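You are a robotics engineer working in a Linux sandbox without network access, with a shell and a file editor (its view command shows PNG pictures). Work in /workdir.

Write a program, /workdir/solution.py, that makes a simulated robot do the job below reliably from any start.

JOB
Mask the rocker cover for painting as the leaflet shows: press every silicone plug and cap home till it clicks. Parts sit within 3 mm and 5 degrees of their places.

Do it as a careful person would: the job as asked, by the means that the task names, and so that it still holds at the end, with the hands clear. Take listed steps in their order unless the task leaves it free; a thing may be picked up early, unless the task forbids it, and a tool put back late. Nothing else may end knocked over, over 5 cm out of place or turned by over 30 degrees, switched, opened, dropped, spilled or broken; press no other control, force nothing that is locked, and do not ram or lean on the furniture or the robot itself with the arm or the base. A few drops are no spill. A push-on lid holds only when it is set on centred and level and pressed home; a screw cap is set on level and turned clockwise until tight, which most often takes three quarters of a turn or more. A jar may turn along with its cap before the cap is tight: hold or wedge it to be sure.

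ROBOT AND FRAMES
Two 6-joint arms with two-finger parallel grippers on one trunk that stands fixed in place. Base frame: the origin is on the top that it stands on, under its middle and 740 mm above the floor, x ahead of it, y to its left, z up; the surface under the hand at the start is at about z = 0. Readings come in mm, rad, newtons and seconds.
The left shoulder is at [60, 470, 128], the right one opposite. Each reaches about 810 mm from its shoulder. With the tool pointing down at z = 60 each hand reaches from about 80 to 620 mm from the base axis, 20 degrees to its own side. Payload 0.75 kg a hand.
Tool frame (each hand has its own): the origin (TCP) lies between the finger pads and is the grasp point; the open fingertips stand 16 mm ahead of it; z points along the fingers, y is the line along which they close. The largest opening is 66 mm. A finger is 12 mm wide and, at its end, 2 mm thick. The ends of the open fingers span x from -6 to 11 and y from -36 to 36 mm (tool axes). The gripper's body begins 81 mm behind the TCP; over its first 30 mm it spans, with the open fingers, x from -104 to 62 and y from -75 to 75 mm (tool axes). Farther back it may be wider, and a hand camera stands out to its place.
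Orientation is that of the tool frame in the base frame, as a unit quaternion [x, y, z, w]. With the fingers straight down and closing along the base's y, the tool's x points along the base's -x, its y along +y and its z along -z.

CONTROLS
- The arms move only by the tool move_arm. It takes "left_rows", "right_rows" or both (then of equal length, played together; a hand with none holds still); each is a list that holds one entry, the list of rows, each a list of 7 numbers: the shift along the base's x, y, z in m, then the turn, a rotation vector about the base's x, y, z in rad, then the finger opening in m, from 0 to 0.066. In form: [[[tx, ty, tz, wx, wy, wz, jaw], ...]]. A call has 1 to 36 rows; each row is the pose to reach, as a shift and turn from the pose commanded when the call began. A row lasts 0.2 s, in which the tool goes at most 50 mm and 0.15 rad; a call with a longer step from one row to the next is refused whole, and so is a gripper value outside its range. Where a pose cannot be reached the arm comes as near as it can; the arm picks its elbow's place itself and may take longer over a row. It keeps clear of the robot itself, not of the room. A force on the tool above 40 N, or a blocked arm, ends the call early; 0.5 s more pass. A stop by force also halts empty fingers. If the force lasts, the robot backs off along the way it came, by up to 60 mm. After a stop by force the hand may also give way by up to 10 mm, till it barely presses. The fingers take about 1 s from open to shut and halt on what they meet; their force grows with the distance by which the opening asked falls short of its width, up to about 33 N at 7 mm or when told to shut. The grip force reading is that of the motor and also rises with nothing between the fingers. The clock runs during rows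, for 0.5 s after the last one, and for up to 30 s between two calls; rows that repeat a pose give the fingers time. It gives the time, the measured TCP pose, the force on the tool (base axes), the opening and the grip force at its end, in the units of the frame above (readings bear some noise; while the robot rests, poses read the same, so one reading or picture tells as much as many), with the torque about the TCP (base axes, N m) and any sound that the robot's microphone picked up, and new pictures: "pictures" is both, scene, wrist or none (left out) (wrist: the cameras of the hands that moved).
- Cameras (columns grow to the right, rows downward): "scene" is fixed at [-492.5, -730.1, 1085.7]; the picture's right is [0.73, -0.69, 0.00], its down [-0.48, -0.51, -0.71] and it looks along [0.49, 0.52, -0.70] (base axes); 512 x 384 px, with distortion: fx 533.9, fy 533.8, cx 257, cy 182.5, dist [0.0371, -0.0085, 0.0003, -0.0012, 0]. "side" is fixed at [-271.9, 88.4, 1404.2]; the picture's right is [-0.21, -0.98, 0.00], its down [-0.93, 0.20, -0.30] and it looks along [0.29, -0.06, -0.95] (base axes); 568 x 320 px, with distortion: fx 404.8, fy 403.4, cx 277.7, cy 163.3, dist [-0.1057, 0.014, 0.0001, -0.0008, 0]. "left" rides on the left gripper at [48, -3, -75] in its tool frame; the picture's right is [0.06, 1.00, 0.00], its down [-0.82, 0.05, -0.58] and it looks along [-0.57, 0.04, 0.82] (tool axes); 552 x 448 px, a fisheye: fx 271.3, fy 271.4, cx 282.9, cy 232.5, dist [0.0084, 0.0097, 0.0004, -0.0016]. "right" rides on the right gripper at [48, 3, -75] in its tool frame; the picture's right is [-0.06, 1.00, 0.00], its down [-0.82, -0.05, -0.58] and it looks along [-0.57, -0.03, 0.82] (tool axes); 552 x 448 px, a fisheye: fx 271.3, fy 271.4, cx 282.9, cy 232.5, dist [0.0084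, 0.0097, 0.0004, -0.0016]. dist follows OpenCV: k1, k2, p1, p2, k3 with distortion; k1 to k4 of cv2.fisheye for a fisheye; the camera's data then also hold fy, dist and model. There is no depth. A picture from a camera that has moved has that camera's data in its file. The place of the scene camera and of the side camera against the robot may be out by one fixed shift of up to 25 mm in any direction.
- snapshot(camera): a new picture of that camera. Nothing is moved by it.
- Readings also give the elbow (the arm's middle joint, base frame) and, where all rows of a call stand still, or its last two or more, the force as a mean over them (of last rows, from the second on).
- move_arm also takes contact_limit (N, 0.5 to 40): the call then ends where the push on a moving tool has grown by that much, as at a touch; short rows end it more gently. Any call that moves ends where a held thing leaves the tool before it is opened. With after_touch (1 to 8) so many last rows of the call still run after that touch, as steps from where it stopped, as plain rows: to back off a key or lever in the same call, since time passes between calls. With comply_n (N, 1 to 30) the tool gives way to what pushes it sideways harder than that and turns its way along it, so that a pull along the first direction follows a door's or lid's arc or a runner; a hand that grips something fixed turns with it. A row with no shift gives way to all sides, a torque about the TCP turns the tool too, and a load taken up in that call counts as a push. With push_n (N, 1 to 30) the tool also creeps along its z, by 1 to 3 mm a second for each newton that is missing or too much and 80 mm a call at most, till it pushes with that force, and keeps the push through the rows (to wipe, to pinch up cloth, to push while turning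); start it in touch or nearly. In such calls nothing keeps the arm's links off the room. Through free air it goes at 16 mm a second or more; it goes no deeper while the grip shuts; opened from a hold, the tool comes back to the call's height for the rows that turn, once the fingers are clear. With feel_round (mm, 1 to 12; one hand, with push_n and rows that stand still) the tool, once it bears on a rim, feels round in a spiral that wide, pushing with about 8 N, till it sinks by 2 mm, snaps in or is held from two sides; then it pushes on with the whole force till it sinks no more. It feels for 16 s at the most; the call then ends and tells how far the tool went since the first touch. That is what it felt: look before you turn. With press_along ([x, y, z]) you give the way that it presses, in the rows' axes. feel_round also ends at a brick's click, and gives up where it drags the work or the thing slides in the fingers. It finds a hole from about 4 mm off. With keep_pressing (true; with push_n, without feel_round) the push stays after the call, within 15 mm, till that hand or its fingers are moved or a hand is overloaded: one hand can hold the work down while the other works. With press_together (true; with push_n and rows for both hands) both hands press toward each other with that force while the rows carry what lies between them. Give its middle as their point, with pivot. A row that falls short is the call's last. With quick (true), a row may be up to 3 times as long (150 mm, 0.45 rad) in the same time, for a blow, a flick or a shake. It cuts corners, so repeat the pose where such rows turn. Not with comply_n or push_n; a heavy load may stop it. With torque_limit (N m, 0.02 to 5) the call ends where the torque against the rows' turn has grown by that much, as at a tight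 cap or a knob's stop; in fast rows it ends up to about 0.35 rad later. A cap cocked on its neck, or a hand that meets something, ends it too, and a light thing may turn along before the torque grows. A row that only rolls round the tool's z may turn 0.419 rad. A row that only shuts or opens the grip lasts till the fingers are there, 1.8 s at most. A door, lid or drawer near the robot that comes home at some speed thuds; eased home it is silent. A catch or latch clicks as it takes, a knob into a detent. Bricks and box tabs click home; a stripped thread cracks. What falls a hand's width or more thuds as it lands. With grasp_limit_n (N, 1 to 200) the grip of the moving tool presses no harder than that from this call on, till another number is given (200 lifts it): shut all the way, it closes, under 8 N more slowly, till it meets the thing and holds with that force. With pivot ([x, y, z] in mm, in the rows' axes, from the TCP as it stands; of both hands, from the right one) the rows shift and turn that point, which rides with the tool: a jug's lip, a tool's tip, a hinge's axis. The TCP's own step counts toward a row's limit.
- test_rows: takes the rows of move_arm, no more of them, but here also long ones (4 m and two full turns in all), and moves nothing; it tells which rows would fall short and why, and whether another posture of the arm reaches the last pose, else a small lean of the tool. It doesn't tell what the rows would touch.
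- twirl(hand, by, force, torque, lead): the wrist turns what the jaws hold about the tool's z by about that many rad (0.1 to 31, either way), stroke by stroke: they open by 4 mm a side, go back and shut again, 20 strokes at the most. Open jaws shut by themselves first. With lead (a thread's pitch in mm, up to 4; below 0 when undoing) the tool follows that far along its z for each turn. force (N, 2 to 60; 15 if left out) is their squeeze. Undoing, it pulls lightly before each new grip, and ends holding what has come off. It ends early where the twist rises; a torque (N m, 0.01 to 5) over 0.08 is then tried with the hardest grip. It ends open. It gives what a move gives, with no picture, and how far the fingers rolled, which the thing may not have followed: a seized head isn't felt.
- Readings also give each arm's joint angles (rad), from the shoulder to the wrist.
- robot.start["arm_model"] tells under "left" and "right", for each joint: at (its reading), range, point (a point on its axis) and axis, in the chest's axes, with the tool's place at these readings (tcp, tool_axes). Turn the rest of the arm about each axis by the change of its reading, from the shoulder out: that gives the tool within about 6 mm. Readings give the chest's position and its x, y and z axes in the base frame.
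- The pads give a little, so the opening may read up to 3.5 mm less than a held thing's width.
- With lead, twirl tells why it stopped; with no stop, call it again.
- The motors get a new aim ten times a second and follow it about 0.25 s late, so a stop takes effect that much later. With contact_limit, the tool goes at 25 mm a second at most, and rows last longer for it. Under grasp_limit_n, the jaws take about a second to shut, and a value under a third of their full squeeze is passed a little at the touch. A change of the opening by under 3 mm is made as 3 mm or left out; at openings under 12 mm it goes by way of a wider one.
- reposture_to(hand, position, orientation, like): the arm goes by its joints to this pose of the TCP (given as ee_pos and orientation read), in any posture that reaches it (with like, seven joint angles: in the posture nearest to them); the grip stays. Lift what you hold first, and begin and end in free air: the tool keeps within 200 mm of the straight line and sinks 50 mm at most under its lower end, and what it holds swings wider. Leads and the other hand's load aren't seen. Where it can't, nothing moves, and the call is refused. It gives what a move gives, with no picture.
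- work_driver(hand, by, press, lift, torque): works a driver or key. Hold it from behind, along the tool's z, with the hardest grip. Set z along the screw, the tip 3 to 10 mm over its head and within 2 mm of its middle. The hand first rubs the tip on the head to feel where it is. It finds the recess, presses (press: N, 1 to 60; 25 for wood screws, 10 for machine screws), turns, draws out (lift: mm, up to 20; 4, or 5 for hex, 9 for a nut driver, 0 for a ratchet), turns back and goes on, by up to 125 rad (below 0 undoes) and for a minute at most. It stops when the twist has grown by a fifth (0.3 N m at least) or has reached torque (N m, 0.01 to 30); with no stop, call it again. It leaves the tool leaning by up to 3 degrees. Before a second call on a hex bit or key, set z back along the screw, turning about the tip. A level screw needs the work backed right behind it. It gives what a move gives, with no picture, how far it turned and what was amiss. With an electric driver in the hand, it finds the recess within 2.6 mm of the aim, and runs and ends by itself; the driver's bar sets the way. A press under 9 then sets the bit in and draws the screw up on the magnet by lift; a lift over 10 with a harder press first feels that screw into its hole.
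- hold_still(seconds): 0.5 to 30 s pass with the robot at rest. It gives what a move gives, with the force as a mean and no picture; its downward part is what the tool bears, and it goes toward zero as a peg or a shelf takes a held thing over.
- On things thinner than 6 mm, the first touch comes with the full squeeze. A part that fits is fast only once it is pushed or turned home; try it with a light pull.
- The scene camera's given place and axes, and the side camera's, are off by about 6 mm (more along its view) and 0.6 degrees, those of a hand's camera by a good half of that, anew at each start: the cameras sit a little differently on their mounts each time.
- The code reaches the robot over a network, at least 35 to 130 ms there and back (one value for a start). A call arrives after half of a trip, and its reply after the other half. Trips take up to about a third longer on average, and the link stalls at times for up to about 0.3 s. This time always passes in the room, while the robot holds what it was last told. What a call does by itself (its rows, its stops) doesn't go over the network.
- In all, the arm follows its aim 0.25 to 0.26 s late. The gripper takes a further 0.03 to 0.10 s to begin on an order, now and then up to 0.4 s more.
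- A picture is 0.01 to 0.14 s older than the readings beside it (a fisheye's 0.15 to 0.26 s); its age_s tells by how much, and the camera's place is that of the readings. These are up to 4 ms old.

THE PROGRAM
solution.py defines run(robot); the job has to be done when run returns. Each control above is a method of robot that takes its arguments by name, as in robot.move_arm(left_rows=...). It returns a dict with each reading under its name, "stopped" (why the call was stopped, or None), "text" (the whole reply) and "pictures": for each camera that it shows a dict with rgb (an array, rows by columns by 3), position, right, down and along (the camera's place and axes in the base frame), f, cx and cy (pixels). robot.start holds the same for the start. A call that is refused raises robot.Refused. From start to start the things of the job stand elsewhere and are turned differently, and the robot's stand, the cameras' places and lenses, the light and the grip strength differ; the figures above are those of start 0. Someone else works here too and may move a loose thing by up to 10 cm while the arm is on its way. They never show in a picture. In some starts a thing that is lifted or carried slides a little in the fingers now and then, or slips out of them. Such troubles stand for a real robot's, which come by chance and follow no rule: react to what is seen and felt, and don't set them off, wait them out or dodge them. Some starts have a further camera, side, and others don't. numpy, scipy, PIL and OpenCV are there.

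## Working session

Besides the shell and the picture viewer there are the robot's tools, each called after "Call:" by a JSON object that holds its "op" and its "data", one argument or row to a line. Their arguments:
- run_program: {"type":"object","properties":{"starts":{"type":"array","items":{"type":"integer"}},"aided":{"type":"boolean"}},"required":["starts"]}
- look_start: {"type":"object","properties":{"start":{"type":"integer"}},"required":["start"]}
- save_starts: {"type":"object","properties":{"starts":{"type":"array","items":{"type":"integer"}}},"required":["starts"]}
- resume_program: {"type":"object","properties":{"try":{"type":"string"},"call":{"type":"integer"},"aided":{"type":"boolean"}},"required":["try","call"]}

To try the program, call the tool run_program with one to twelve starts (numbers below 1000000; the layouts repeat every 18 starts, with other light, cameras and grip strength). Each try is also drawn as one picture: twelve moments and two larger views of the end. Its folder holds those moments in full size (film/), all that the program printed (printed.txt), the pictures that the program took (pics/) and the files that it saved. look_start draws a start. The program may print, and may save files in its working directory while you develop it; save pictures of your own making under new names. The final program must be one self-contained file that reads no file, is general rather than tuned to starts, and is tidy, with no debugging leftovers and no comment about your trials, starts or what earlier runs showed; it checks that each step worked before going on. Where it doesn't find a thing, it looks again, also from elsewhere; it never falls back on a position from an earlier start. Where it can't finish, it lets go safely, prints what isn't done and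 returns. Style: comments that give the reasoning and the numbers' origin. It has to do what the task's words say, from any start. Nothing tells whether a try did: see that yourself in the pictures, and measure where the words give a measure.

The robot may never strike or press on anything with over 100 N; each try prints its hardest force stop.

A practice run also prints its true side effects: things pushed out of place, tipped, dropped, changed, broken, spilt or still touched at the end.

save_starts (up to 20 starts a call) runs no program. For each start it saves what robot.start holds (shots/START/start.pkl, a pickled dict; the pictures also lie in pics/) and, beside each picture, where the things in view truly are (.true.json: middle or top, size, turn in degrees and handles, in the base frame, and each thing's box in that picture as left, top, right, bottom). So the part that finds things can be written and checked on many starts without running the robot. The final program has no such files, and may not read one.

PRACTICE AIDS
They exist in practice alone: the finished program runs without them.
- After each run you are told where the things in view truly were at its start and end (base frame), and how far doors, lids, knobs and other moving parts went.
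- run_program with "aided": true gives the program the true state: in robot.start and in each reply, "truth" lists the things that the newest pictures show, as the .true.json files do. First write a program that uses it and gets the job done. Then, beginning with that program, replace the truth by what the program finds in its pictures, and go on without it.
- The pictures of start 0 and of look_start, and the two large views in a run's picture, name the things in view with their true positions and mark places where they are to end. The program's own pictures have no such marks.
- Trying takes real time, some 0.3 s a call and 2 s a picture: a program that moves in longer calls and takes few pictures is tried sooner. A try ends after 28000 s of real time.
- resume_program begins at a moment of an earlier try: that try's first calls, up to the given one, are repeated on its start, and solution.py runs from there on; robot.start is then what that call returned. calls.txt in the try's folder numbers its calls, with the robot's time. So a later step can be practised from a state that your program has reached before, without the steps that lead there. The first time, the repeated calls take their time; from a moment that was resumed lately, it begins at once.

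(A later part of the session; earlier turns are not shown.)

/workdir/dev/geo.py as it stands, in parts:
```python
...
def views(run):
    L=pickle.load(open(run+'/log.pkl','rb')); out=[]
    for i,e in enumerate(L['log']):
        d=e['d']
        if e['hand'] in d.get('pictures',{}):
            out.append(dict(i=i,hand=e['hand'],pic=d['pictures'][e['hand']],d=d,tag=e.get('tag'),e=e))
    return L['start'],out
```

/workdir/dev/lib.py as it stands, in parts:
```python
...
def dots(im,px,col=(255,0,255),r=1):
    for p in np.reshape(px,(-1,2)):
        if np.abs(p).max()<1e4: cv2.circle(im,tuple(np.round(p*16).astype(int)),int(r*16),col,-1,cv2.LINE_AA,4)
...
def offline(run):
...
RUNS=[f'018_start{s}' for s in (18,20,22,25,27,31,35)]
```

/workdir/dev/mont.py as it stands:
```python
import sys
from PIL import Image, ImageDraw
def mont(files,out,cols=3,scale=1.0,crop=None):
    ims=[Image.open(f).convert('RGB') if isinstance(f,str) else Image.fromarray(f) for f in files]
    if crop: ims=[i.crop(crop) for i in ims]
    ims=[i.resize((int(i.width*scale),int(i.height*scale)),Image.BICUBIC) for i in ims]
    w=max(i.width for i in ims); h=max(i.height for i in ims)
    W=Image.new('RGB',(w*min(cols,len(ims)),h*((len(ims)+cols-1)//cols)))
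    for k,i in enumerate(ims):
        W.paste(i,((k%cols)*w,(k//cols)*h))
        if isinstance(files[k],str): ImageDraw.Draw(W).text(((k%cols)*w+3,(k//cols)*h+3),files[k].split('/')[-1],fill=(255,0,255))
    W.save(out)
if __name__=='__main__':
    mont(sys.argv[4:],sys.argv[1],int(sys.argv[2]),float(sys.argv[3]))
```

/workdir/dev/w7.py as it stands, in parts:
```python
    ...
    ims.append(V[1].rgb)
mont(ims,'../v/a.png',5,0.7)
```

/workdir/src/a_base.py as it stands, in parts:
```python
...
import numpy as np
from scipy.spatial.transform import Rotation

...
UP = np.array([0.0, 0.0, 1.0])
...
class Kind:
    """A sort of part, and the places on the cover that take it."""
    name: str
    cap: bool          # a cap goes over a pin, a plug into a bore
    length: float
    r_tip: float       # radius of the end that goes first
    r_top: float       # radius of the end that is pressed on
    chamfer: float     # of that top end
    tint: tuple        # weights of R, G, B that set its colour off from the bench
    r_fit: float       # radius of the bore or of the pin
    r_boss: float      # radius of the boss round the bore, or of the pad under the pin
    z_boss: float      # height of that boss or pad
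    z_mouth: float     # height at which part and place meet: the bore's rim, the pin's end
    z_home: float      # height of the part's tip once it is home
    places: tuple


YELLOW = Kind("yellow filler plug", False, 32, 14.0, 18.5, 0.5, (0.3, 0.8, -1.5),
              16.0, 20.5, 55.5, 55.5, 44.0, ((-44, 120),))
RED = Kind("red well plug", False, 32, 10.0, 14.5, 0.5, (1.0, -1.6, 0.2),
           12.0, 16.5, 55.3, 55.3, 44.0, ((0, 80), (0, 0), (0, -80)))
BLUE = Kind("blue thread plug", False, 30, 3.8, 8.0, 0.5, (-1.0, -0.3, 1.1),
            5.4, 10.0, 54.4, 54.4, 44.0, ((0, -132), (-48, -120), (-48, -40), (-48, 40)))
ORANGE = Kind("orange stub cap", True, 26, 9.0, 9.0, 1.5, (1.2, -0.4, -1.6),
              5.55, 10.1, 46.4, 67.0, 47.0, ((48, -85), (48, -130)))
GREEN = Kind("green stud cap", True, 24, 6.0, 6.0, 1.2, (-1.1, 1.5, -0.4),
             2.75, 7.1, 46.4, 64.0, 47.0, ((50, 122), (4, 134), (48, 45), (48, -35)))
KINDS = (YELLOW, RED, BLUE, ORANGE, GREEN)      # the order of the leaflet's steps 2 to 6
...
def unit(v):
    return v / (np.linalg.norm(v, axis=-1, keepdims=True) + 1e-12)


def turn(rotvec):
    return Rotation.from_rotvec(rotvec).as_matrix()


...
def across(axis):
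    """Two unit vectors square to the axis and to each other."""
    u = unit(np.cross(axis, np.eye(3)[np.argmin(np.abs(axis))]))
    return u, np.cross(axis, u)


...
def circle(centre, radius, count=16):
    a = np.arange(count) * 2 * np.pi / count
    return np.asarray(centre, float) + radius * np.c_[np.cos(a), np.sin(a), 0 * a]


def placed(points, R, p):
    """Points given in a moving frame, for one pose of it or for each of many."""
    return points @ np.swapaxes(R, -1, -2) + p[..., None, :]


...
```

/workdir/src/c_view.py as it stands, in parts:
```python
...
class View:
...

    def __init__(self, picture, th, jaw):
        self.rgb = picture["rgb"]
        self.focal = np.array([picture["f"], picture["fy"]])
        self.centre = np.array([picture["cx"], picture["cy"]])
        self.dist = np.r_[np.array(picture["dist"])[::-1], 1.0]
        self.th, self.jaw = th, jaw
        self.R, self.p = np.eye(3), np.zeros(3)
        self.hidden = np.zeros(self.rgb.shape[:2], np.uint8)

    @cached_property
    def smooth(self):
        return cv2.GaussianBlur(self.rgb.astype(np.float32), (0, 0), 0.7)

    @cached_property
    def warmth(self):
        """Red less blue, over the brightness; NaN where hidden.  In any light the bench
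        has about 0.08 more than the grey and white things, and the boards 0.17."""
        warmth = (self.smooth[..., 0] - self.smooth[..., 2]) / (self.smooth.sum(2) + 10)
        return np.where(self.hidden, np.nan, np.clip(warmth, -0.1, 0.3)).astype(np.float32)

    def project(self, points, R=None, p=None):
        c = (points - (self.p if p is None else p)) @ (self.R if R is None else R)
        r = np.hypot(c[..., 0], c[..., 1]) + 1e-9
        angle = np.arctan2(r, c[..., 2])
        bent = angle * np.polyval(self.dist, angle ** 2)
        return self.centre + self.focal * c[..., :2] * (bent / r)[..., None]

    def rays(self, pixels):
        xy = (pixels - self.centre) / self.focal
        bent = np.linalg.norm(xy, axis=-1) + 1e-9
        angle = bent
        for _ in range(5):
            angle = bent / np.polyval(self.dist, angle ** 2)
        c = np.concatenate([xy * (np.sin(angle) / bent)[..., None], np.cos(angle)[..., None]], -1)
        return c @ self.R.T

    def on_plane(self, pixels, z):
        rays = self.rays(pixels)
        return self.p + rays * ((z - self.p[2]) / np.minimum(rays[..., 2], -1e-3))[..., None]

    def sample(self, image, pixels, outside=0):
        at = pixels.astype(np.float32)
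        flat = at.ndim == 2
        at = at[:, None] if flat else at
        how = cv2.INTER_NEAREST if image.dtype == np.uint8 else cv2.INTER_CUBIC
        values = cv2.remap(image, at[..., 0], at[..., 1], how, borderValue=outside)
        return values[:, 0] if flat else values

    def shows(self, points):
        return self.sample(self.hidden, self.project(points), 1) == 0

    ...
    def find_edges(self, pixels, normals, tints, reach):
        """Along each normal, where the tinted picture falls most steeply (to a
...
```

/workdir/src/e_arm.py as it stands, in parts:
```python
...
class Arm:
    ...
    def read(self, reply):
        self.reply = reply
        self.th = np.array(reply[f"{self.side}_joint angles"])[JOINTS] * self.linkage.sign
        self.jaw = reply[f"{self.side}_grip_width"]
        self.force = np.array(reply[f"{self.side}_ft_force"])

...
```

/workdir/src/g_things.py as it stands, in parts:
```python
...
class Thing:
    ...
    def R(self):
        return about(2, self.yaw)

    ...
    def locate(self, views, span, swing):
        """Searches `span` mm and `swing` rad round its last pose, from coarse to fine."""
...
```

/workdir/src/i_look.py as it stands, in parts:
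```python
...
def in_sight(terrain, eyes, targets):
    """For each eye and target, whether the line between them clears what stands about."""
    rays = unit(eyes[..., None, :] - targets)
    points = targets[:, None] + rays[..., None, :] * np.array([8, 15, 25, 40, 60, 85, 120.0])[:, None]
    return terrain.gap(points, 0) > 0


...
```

View /workdir/v/a.png

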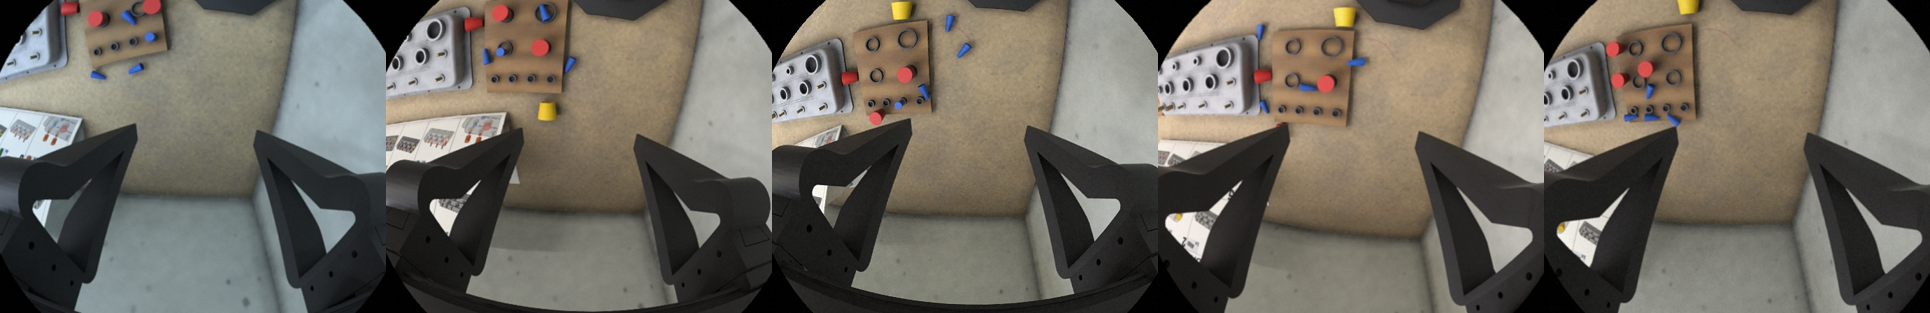

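```bash
cd /workdir; python - <<'E'
s=open('src/a_base.py').read()
s=s.replace('''    tint: tuple        # weights of R, G, B that set its colour off from the bench
''','''    hue: tuple         # range of its hue in degrees, and its least saturation
    tint: tuple        # weights of R, G, B that set its colour off from the bench
''')
s=s.replace("0.5, (0.3, 0.8, -1.5),","0.5, (41, 68, 0.50), (0.3, 0.8, -1.5),").replace("0.5, (1.0, -1.6, 0.2),","0.5, (-20, 12, 0.45), (1.0, -1.6, 0.2),").replace("0.5, (-1.0, -0.3, 1.1),","0.5, (205, 240, 0.42), (-1.0, -0.3, 1.1),").replace("1.5, (1.2, -0.4, -1.6),","1.5, (14, 40, 0.58), (1.2, -0.4, -1.6),").replace("1.2, (-1.1, 1.5, -0.4),","1.2, (85, 155, 0.30), (-1.1, 1.5, -0.4),")
open('src/a_base.py','w').write(s)
s=open('src/c_view.py').read()
s=s.replace('''    def __init__(self, picture, th, jaw):
        self.rgb = picture["rgb"]
''','''    def __init__(self, picture, th, jaw, gains=1.0):
        self.rgb, self.gains = picture["rgb"], gains
        self.slack = 1.2           # mm by which its pose may be off
        self.contours = {}
''')
s=s.replace("cv2.GaussianBlur(self.rgb.astype(np.float32), (0, 0), 0.7)","cv2.GaussianBlur((self.rgb * self.gains).astype(np.float32), (0, 0), 0.7)")
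s=s.replace('''    def project(self, points,''','''    @cached_property
    def colours(self):
        """For each pixel, 1 + the number of the kind whose colour it has, else 0.  Orange
        in bright light pales to the boards' saturation, but is far richer in red."""
        hue, saturation, value = cv2.split(cv2.cvtColor(np.maximum(self.smooth, 0), cv2.COLOR_RGB2HSV))
        hue, chroma = (hue + 60) % 360 - 60, saturation * value
        colours = np.zeros(hue.shape, np.uint8)
        for k, kind in enumerate(KINDS):
            low, high, least = kind.hue
            colours[(hue > low) & (hue < high) & ((saturation > least) | (chroma > 120)) & (chroma > 25)] = k + 1
        return colours * (1 - self.hidden)

    def contour(self, kind):
        """Rays to the outlines of this kind's colour, and outward directions at them."""
        if kind not in self.contours:
            mask = cv2.morphologyEx((self.colours == KINDS.index(kind) + 1).astype(np.uint8),
                                    cv2.MORPH_OPEN, np.ones((3, 3), np.uint8))
            outlines = cv2.findContours(mask, cv2.RETR_EXTERNAL, cv2.CHAIN_APPROX_NONE)[0]
            pixels = np.concatenate([np.zeros((1, 2), int)] + [o[:, 0] for o in outlines])[:30000]
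            blurred = cv2.GaussianBlur(mask.astype(np.float32), (0, 0), 1.3)
            normals = -unit(np.stack([cv2.Sobel(blurred, -1, *d)[pixels[:, 1], pixels[:, 0]] for d in ((1, 0), (0, 1))], 1))
            pixels, strength = self.find_edges(pixels + 0.5 * normals, normals, kind.tint, 2.5)
            pixels, normals = pixels[strength > 6], normals[strength > 6]
            rays = self.rays(pixels) @ self.R
            self.contours[kind] = rays, unit(self.rays(pixels + normals) @ self.R - rays)
        return [v @ self.R.T for v in self.contours[kind]]

    def project(self, points,''')
open('src/c_view.py','w').write(s)
E
cat > src/h_parts.py <<'E'
# ---------------------------------------------------------------------------
# The plugs and caps: found by colour, and measured by their outlines
# ---------------------------------------------------------------------------
@dataclass(eq=False)
class Part:
    kind: Kind
    centre: np.ndarray
    axis: np.ndarray               # from the tip to the top; UP once it is seated
    support: float = 0.0           # the share of its outline that the pictures bore out
    failures: int = 0

    def at(self, height):
        """The point on its axis this far from the tip."""
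        return self.centre + (height - self.kind.length / 2) * self.axis

    def outline(self):
        kind = self.kind
        ring = circle((0, 0, 0), 1.008, 20)[:, :2] @ np.array(across(self.axis))
        profile = ((0, kind.r_tip), (kind.length - kind.chamfer, kind.r_top), (kind.length, kind.r_top - kind.chamfer))
        return np.concatenate([self.at(height) + radius * ring for height, radius in profile])

    def distance(self, points):
        """Roughly how far points lie outside it."""
        along = (points - self.centre) @ self.axis
        aside = np.linalg.norm(points - self.centre - along[..., None] * self.axis, axis=-1)
        radius = np.interp(along / self.kind.length, (-0.5, 0.5), (self.kind.r_tip, self.kind.r_top))
        return np.maximum(np.abs(along) - self.kind.length / 2, aside - radius)

    def moved(self, R, p):
        return Part(self.kind, R @ self.centre + p, R @ self.axis, self.support, self.failures)


def silhouette(outline, eye):
    """The corners of a convex body's outline as seen from the eye, relative to the eye."""
    local = outline - eye
    ahead = unit(local.mean(0))
    flat = local @ np.array(across(ahead)).T / (local @ ahead)[:, None]
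    return local[cv2.convexHull(flat.astype(np.float32), returnPoints=False)[:, 0]]


def outline_errors(part, outline, eye, rays, outward):
    """How far (mm) each ray passes outside the part, the direction in which it does,
    the point of the part that it grazes, and whether the two outlines run alike there."""
    a = silhouette(outline, eye)
    b = np.roll(a, -1, 0)
    normals = unit(np.cross(a, b))
    normals *= -np.sign(normals @ (part.centre - eye))[:, None]
    side = (rays @ normals.T).argmax(1)
    a, b, normals = a[side], b[side], normals[side]
    off_a, off_b = (v - rays * (v * rays).sum(1)[:, None] for v in (a, b))
    t = (off_a * (off_a - off_b)).sum(1) / (((off_a - off_b) ** 2).sum(1) + 1e-9)
    grazed = a + np.clip(t, 0, 1)[:, None] * (b - a)
    errors = (rays * normals).sum(1) * np.linalg.norm(grazed, axis=1)
    return errors, normals, grazed + eye, (outward * normals).sum(1) > 0.75


def fit_part(guess, views, reach=6.0, spread=(20.0, 1.0), steps=8):
    """Moves the guess onto the outlines in the views; `reach` is how far off it may be,
    and `spread` (mm, rad) how firmly it is held to.  Each view may be off by its slack.
    Errors inward count least, as whatever hides a part makes its outline smaller."""
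    part = Part(guess.kind, guess.centre.copy(), guess.axis.copy(), 0.0, guess.failures)
    size = np.hypot(part.kind.length / 2, part.kind.r_top) + 1.5 * reach
    data = []
    for view in views:
        rays, outward = view.contour(part.kind)
        near = rays @ unit(part.centre - view.p) > np.cos(size / np.linalg.norm(part.centre - view.p))
        data.append((rays[near], outward[near], np.linalg.norm(part.centre - view.p) / view.focal[0]))
    x = np.zeros(6 + 3 * len(views))
    prior = 1 / np.repeat([*spread, *[view.slack for view in views]], 3) ** 2
    matched = np.zeros(len(views))
    for scale in np.geomspace(reach, 0.4, steps):
        normal, pull, outline = np.diag(prior), prior * x, part.outline()
        for k, (view, (rays, outward, pixel)) in enumerate(zip(views, data)):
            if len(rays) > 5:
                own = 6 + 3 * k + np.arange(3)
                errors, normals, grazed, alike = outline_errors(part, outline, view.p + x[own], rays, outward)
                width = max(scale, 0.6 * pixel) * np.where(errors < 0, 0.7, 1.0)
                weight = alike / (1 + (errors / width) ** 2) ** 2 / (pixel + 0.5 * scale) ** 2
                jac = np.c_[-normals, np.cross(normals, grazed - part.centre), normals]
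                columns = np.r_[np.arange(6), own]
                normal[np.ix_(columns, columns)] += jac.T @ (jac * weight[:, None])
                pull[columns] += jac.T @ (weight * errors)
                matched[k] = (alike * np.exp(-(errors / (0.9 * pixel + 0.2)) ** 2)).sum() * 1.1 * pixel
        normal[3:6, 3:6] += 1e4 * np.outer(part.axis, part.axis)       # its roll is of no account
        step = -np.linalg.solve(normal, pull)
        x += step
        part.centre, part.axis = part.centre + step[:3], turn(step[3:6]) @ part.axis
    part.covariance = np.linalg.inv(normal)[:6, :6]
    lengths = np.array([visible_outline(part, view) for view in views])
    part.supports = np.minimum(1, matched / (lengths + 8))
    part.support = np.minimum(matched, lengths).sum() / (lengths.sum() + 8)
    return part


def visible_outline(part, view):
    """The length in mm of the part's outline that no finger hides."""
    a = silhouette(part.outline(), view.p)
    b = np.roll(a, -1, 0)
    points = (a + np.array([0.15, 0.5, 0.85])[:, None, None] * (b - a)).reshape(-1, 3)
    shown = view.shows(points + view.p).reshape(3, -1).mean(0)
    return (shown * np.linalg.norm(np.cross(unit(a), b), axis=1)).sum()


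def open_end(cap, views):
    """Evidence that a cap's axis points the right way: its open end has a dark middle."""
    evidence = 0.0
    ring = circle((0, 0, 0), 1.0, 12)[:, :2] @ np.array(across(cap.axis))
    for view, (height, sign) in itertools.product(views, ((0, -1), (cap.kind.length, 1))):
        end = cap.at(height)
        facing = sign * cap.axis @ unit(view.p - end)
        pixels_across = cap.kind.r_fit * facing * view.focal[0] / np.linalg.norm(view.p - end)
        points = np.r_[end + 0.45 * cap.kind.r_fit * ring, end + 0.5 * (cap.kind.r_fit + cap.kind.r_top) * ring]
        if facing > 0.25 and pixels_across > 1.2 and view.shows(points).all():
            pixels = view.project(points)
            if (view.sample(view.colours, pixels[12:]) == KINDS.index(cap.kind) + 1).mean() > 0.7:
                middle, rim = view.sample(view.smooth, pixels).sum(1).reshape(2, -1)
                darkness = 1 - middle.mean() / np.median(rim)
                LOG_END(cap, sign, facing, pixels_across, darkness)
                evidence -= sign * np.clip((darkness - 0.08) / 0.08, -1, 1) * min(1, pixels_across / 3)
    return evidence


def coloured_cells(kind, views, ground, around, radius):
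    """Cells of 3 mm, resting height above the ground, that show this kind's colour in
    most views.  A cell behind a finger, another part or the ground says nothing."""
    label = KINDS.index(kind) + 1
    cells = [np.zeros((0, 3))]
    for view in views:
        rows, cols = np.nonzero(view.colours[::2, ::2] == label)
        rays = view.rays(2.0 * np.c_[cols, rows])
        rays = rays[rays[:, 2] < -0.2]
        points = view.p + rays * ((np.arange(3, 85, 3.0)[:, None] - view.p[2]) / rays[:, 2])[..., None]
        cells.append(np.round(points[np.linalg.norm((points - around)[..., :2], axis=-1) < radius] / 3))
    cells = 3 * np.unique(np.concatenate(cells), axis=0)
    above = cells[:, 2] - ground.height(cells)
    cells = cells[(above > 0) & (above < 38)]
    votes, voters = np.zeros((2, len(cells)))
    for view in views if len(cells) else ():
        colour = view.sample(view.colours, view.project(cells))
        votes += colour == label
        voters += (colour == label) | ((colour == 0) & view.shows(cells) & in_sight(ground, view.p, cells))
    return cells[(votes >= 2) & (votes >= 0.7 * voters)]


def find_parts(kind, views, ground, around, radius, known=()):
    """The parts of one kind that these views show within `radius` mm of a point."""
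    cells = coloured_cells(kind, views, ground, around, radius)
    axes = np.r_[circle((0, 0, 0), 1.0, 8), [UP, -UP]]
    parts = []
    for part in known:
        cells = cells[part.distance(cells) > 6]
    for _ in range(3 * len(kind.places) + 4):
        if len(cells) < 12:
            break
        tree = cKDTree(cells)
        densest = cells[tree.query_ball_point(cells, kind.length / 2, return_length=True).argmax()]
        lump = cells[tree.query_ball_point(densest, 0.75 * kind.length)]
        middle = lump.mean(0)
        showing = sorted((v for v in views if v.shows(middle[None])[0]), key=lambda v: np.linalg.norm(v.p - middle))[:6]
        # A lump may be two parts that touch, so its sides are tried as well as its middle.
        spreads, directions = np.linalg.eigh(np.cov(lump.T) if len(lump) > 3 else np.eye(3))
        seeds = [middle] + [middle + s * np.sqrt(spreads[k]) * directions[:, k] for k in (2, 1) for s in (-1, 1)]
        best = Part(kind, middle, UP)
        for seed in seeds if len(showing) >= 2 else ():
            fits = [fit_part(Part(kind, seed, axis), showing[:4], 8.0) for axis in axes]
            fit = max(fits, key=lambda f: f.support)
            fits = [fit_part(Part(kind, fit.centre, s * fit.axis), showing, 3.0) for s in (1, -1)]
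            best = max(fits + [best], key=lambda f: f.support)
            if best.support > 0.7:
                break
        apart = all(part.distance(best.centre) > 0.5 * kind.r_tip for part in [*known, *parts])
        LOG_FIND(best, len(lump), apart)
        if best.support > 0.42 and apart and best.outline()[:, 2].min() > -5:
            parts.append(best)
            cells = cells[best.distance(cells) > 6]
        cells = cells[np.linalg.norm(cells - densest, axis=1) > 0.3 * kind.length]
    return parts
E
sed -i 's/^from scipy.spatial.transform import Rotation/from scipy.spatial import cKDTree\nfrom scipy.spatial.transform import Rotation/' src/a_base.py
cd dev; cat >> lib.py <<'E'
def LOG_END(*a): pass
def LOG_FIND(*a): pass
def prepare(run):
    W,V,T=offline(run)
    for A,v0 in zip(W.arms,(V[1],V[0])):
        v0.gains=1.0; v0.contours={}
        px=v0.rgb[20:150][v0.hidden[20:150]==0].astype(float); m=np.median(px/px.sum(1,keepdims=True),0); A.gains=np.array([1,.89,.72])/2.61/m
    for v in V: v.gains=v.arm.gains; v.slack=1.2; v.contours={}
    for thing,span,swing in ((W.boards[0],(40,40),0.3),(W.boards[1],(40,40),0.3),(W.leaflet,(70,150),0.3)):
        vs=sorted(V,key=lambda v:-v.shows(placed(thing.edges[:,:3],thing.R,thing.p)).sum()/np.linalg.norm(v.p-thing.p)**0.5)[:8]; thing.locate(vs,span,swing)
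    W.corner.locate([V[1]],(90,120),0)
    return W,V,T
E
cat > w8.py <<'E'
from lib import *
ims=[]; pal=np.array([[0,0,0],[255,255,0],[255,0,0],[0,0,255],[255,0,255],[0,255,0]],np.uint8)
for run in RUNS[:1]+RUNS[3:6]:
    W,V,T=prepare(run); print(run,W.corner.found,W.corner.p,W.corner.quality,[A.gains for A in W.arms])
    for v in (V[-16],V[-5],V[-4]):
        im=v.smooth.clip(0,255).astype(np.uint8); im=cv2.resize(im,None,fx=2,fy=2,interpolation=cv2.INTER_CUBIC)
        for k in KINDS:
            rays,o=v.contour(k)
            if len(rays): dots(im,v.project(v.p+rays*100)*2+.5,tuple(int(c) for c in 255-pal[KINDS.index(k)+1]*(k is not ORANGE)),0.6)
        ims.append(im[:560,150:950])
mont(ims,'../v/a.png',3,0.8)
E
python w8.py
```

```text
018_start18 True [422.   604.98   0.  ] (np.float32(7.6695557), np.int64(16)) [array([1.1 , 1.  , 0.89]), array([1.05, 1.  , 0.94])]
018_start25 True [422.   608.47   0.  ] (np.float32(4.2875166), np.int64(14)) [array([1.  , 1.02, 0.99]), array([1.  , 1.01, 0.99])]
018_start27 True [423.   606.29   0.  ] (np.float32(6.576312), np.int64(17)) [array([1.  , 1.01, 0.99]), array([1.  , 1.02, 0.98])]
018_start31 False [400.   542.64   0.  ] (np.float32(3.9158049), np.int64(13)) [array([1.05, 1.  , 0.94]), array([1.03, 1.01, 0.95])]
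```

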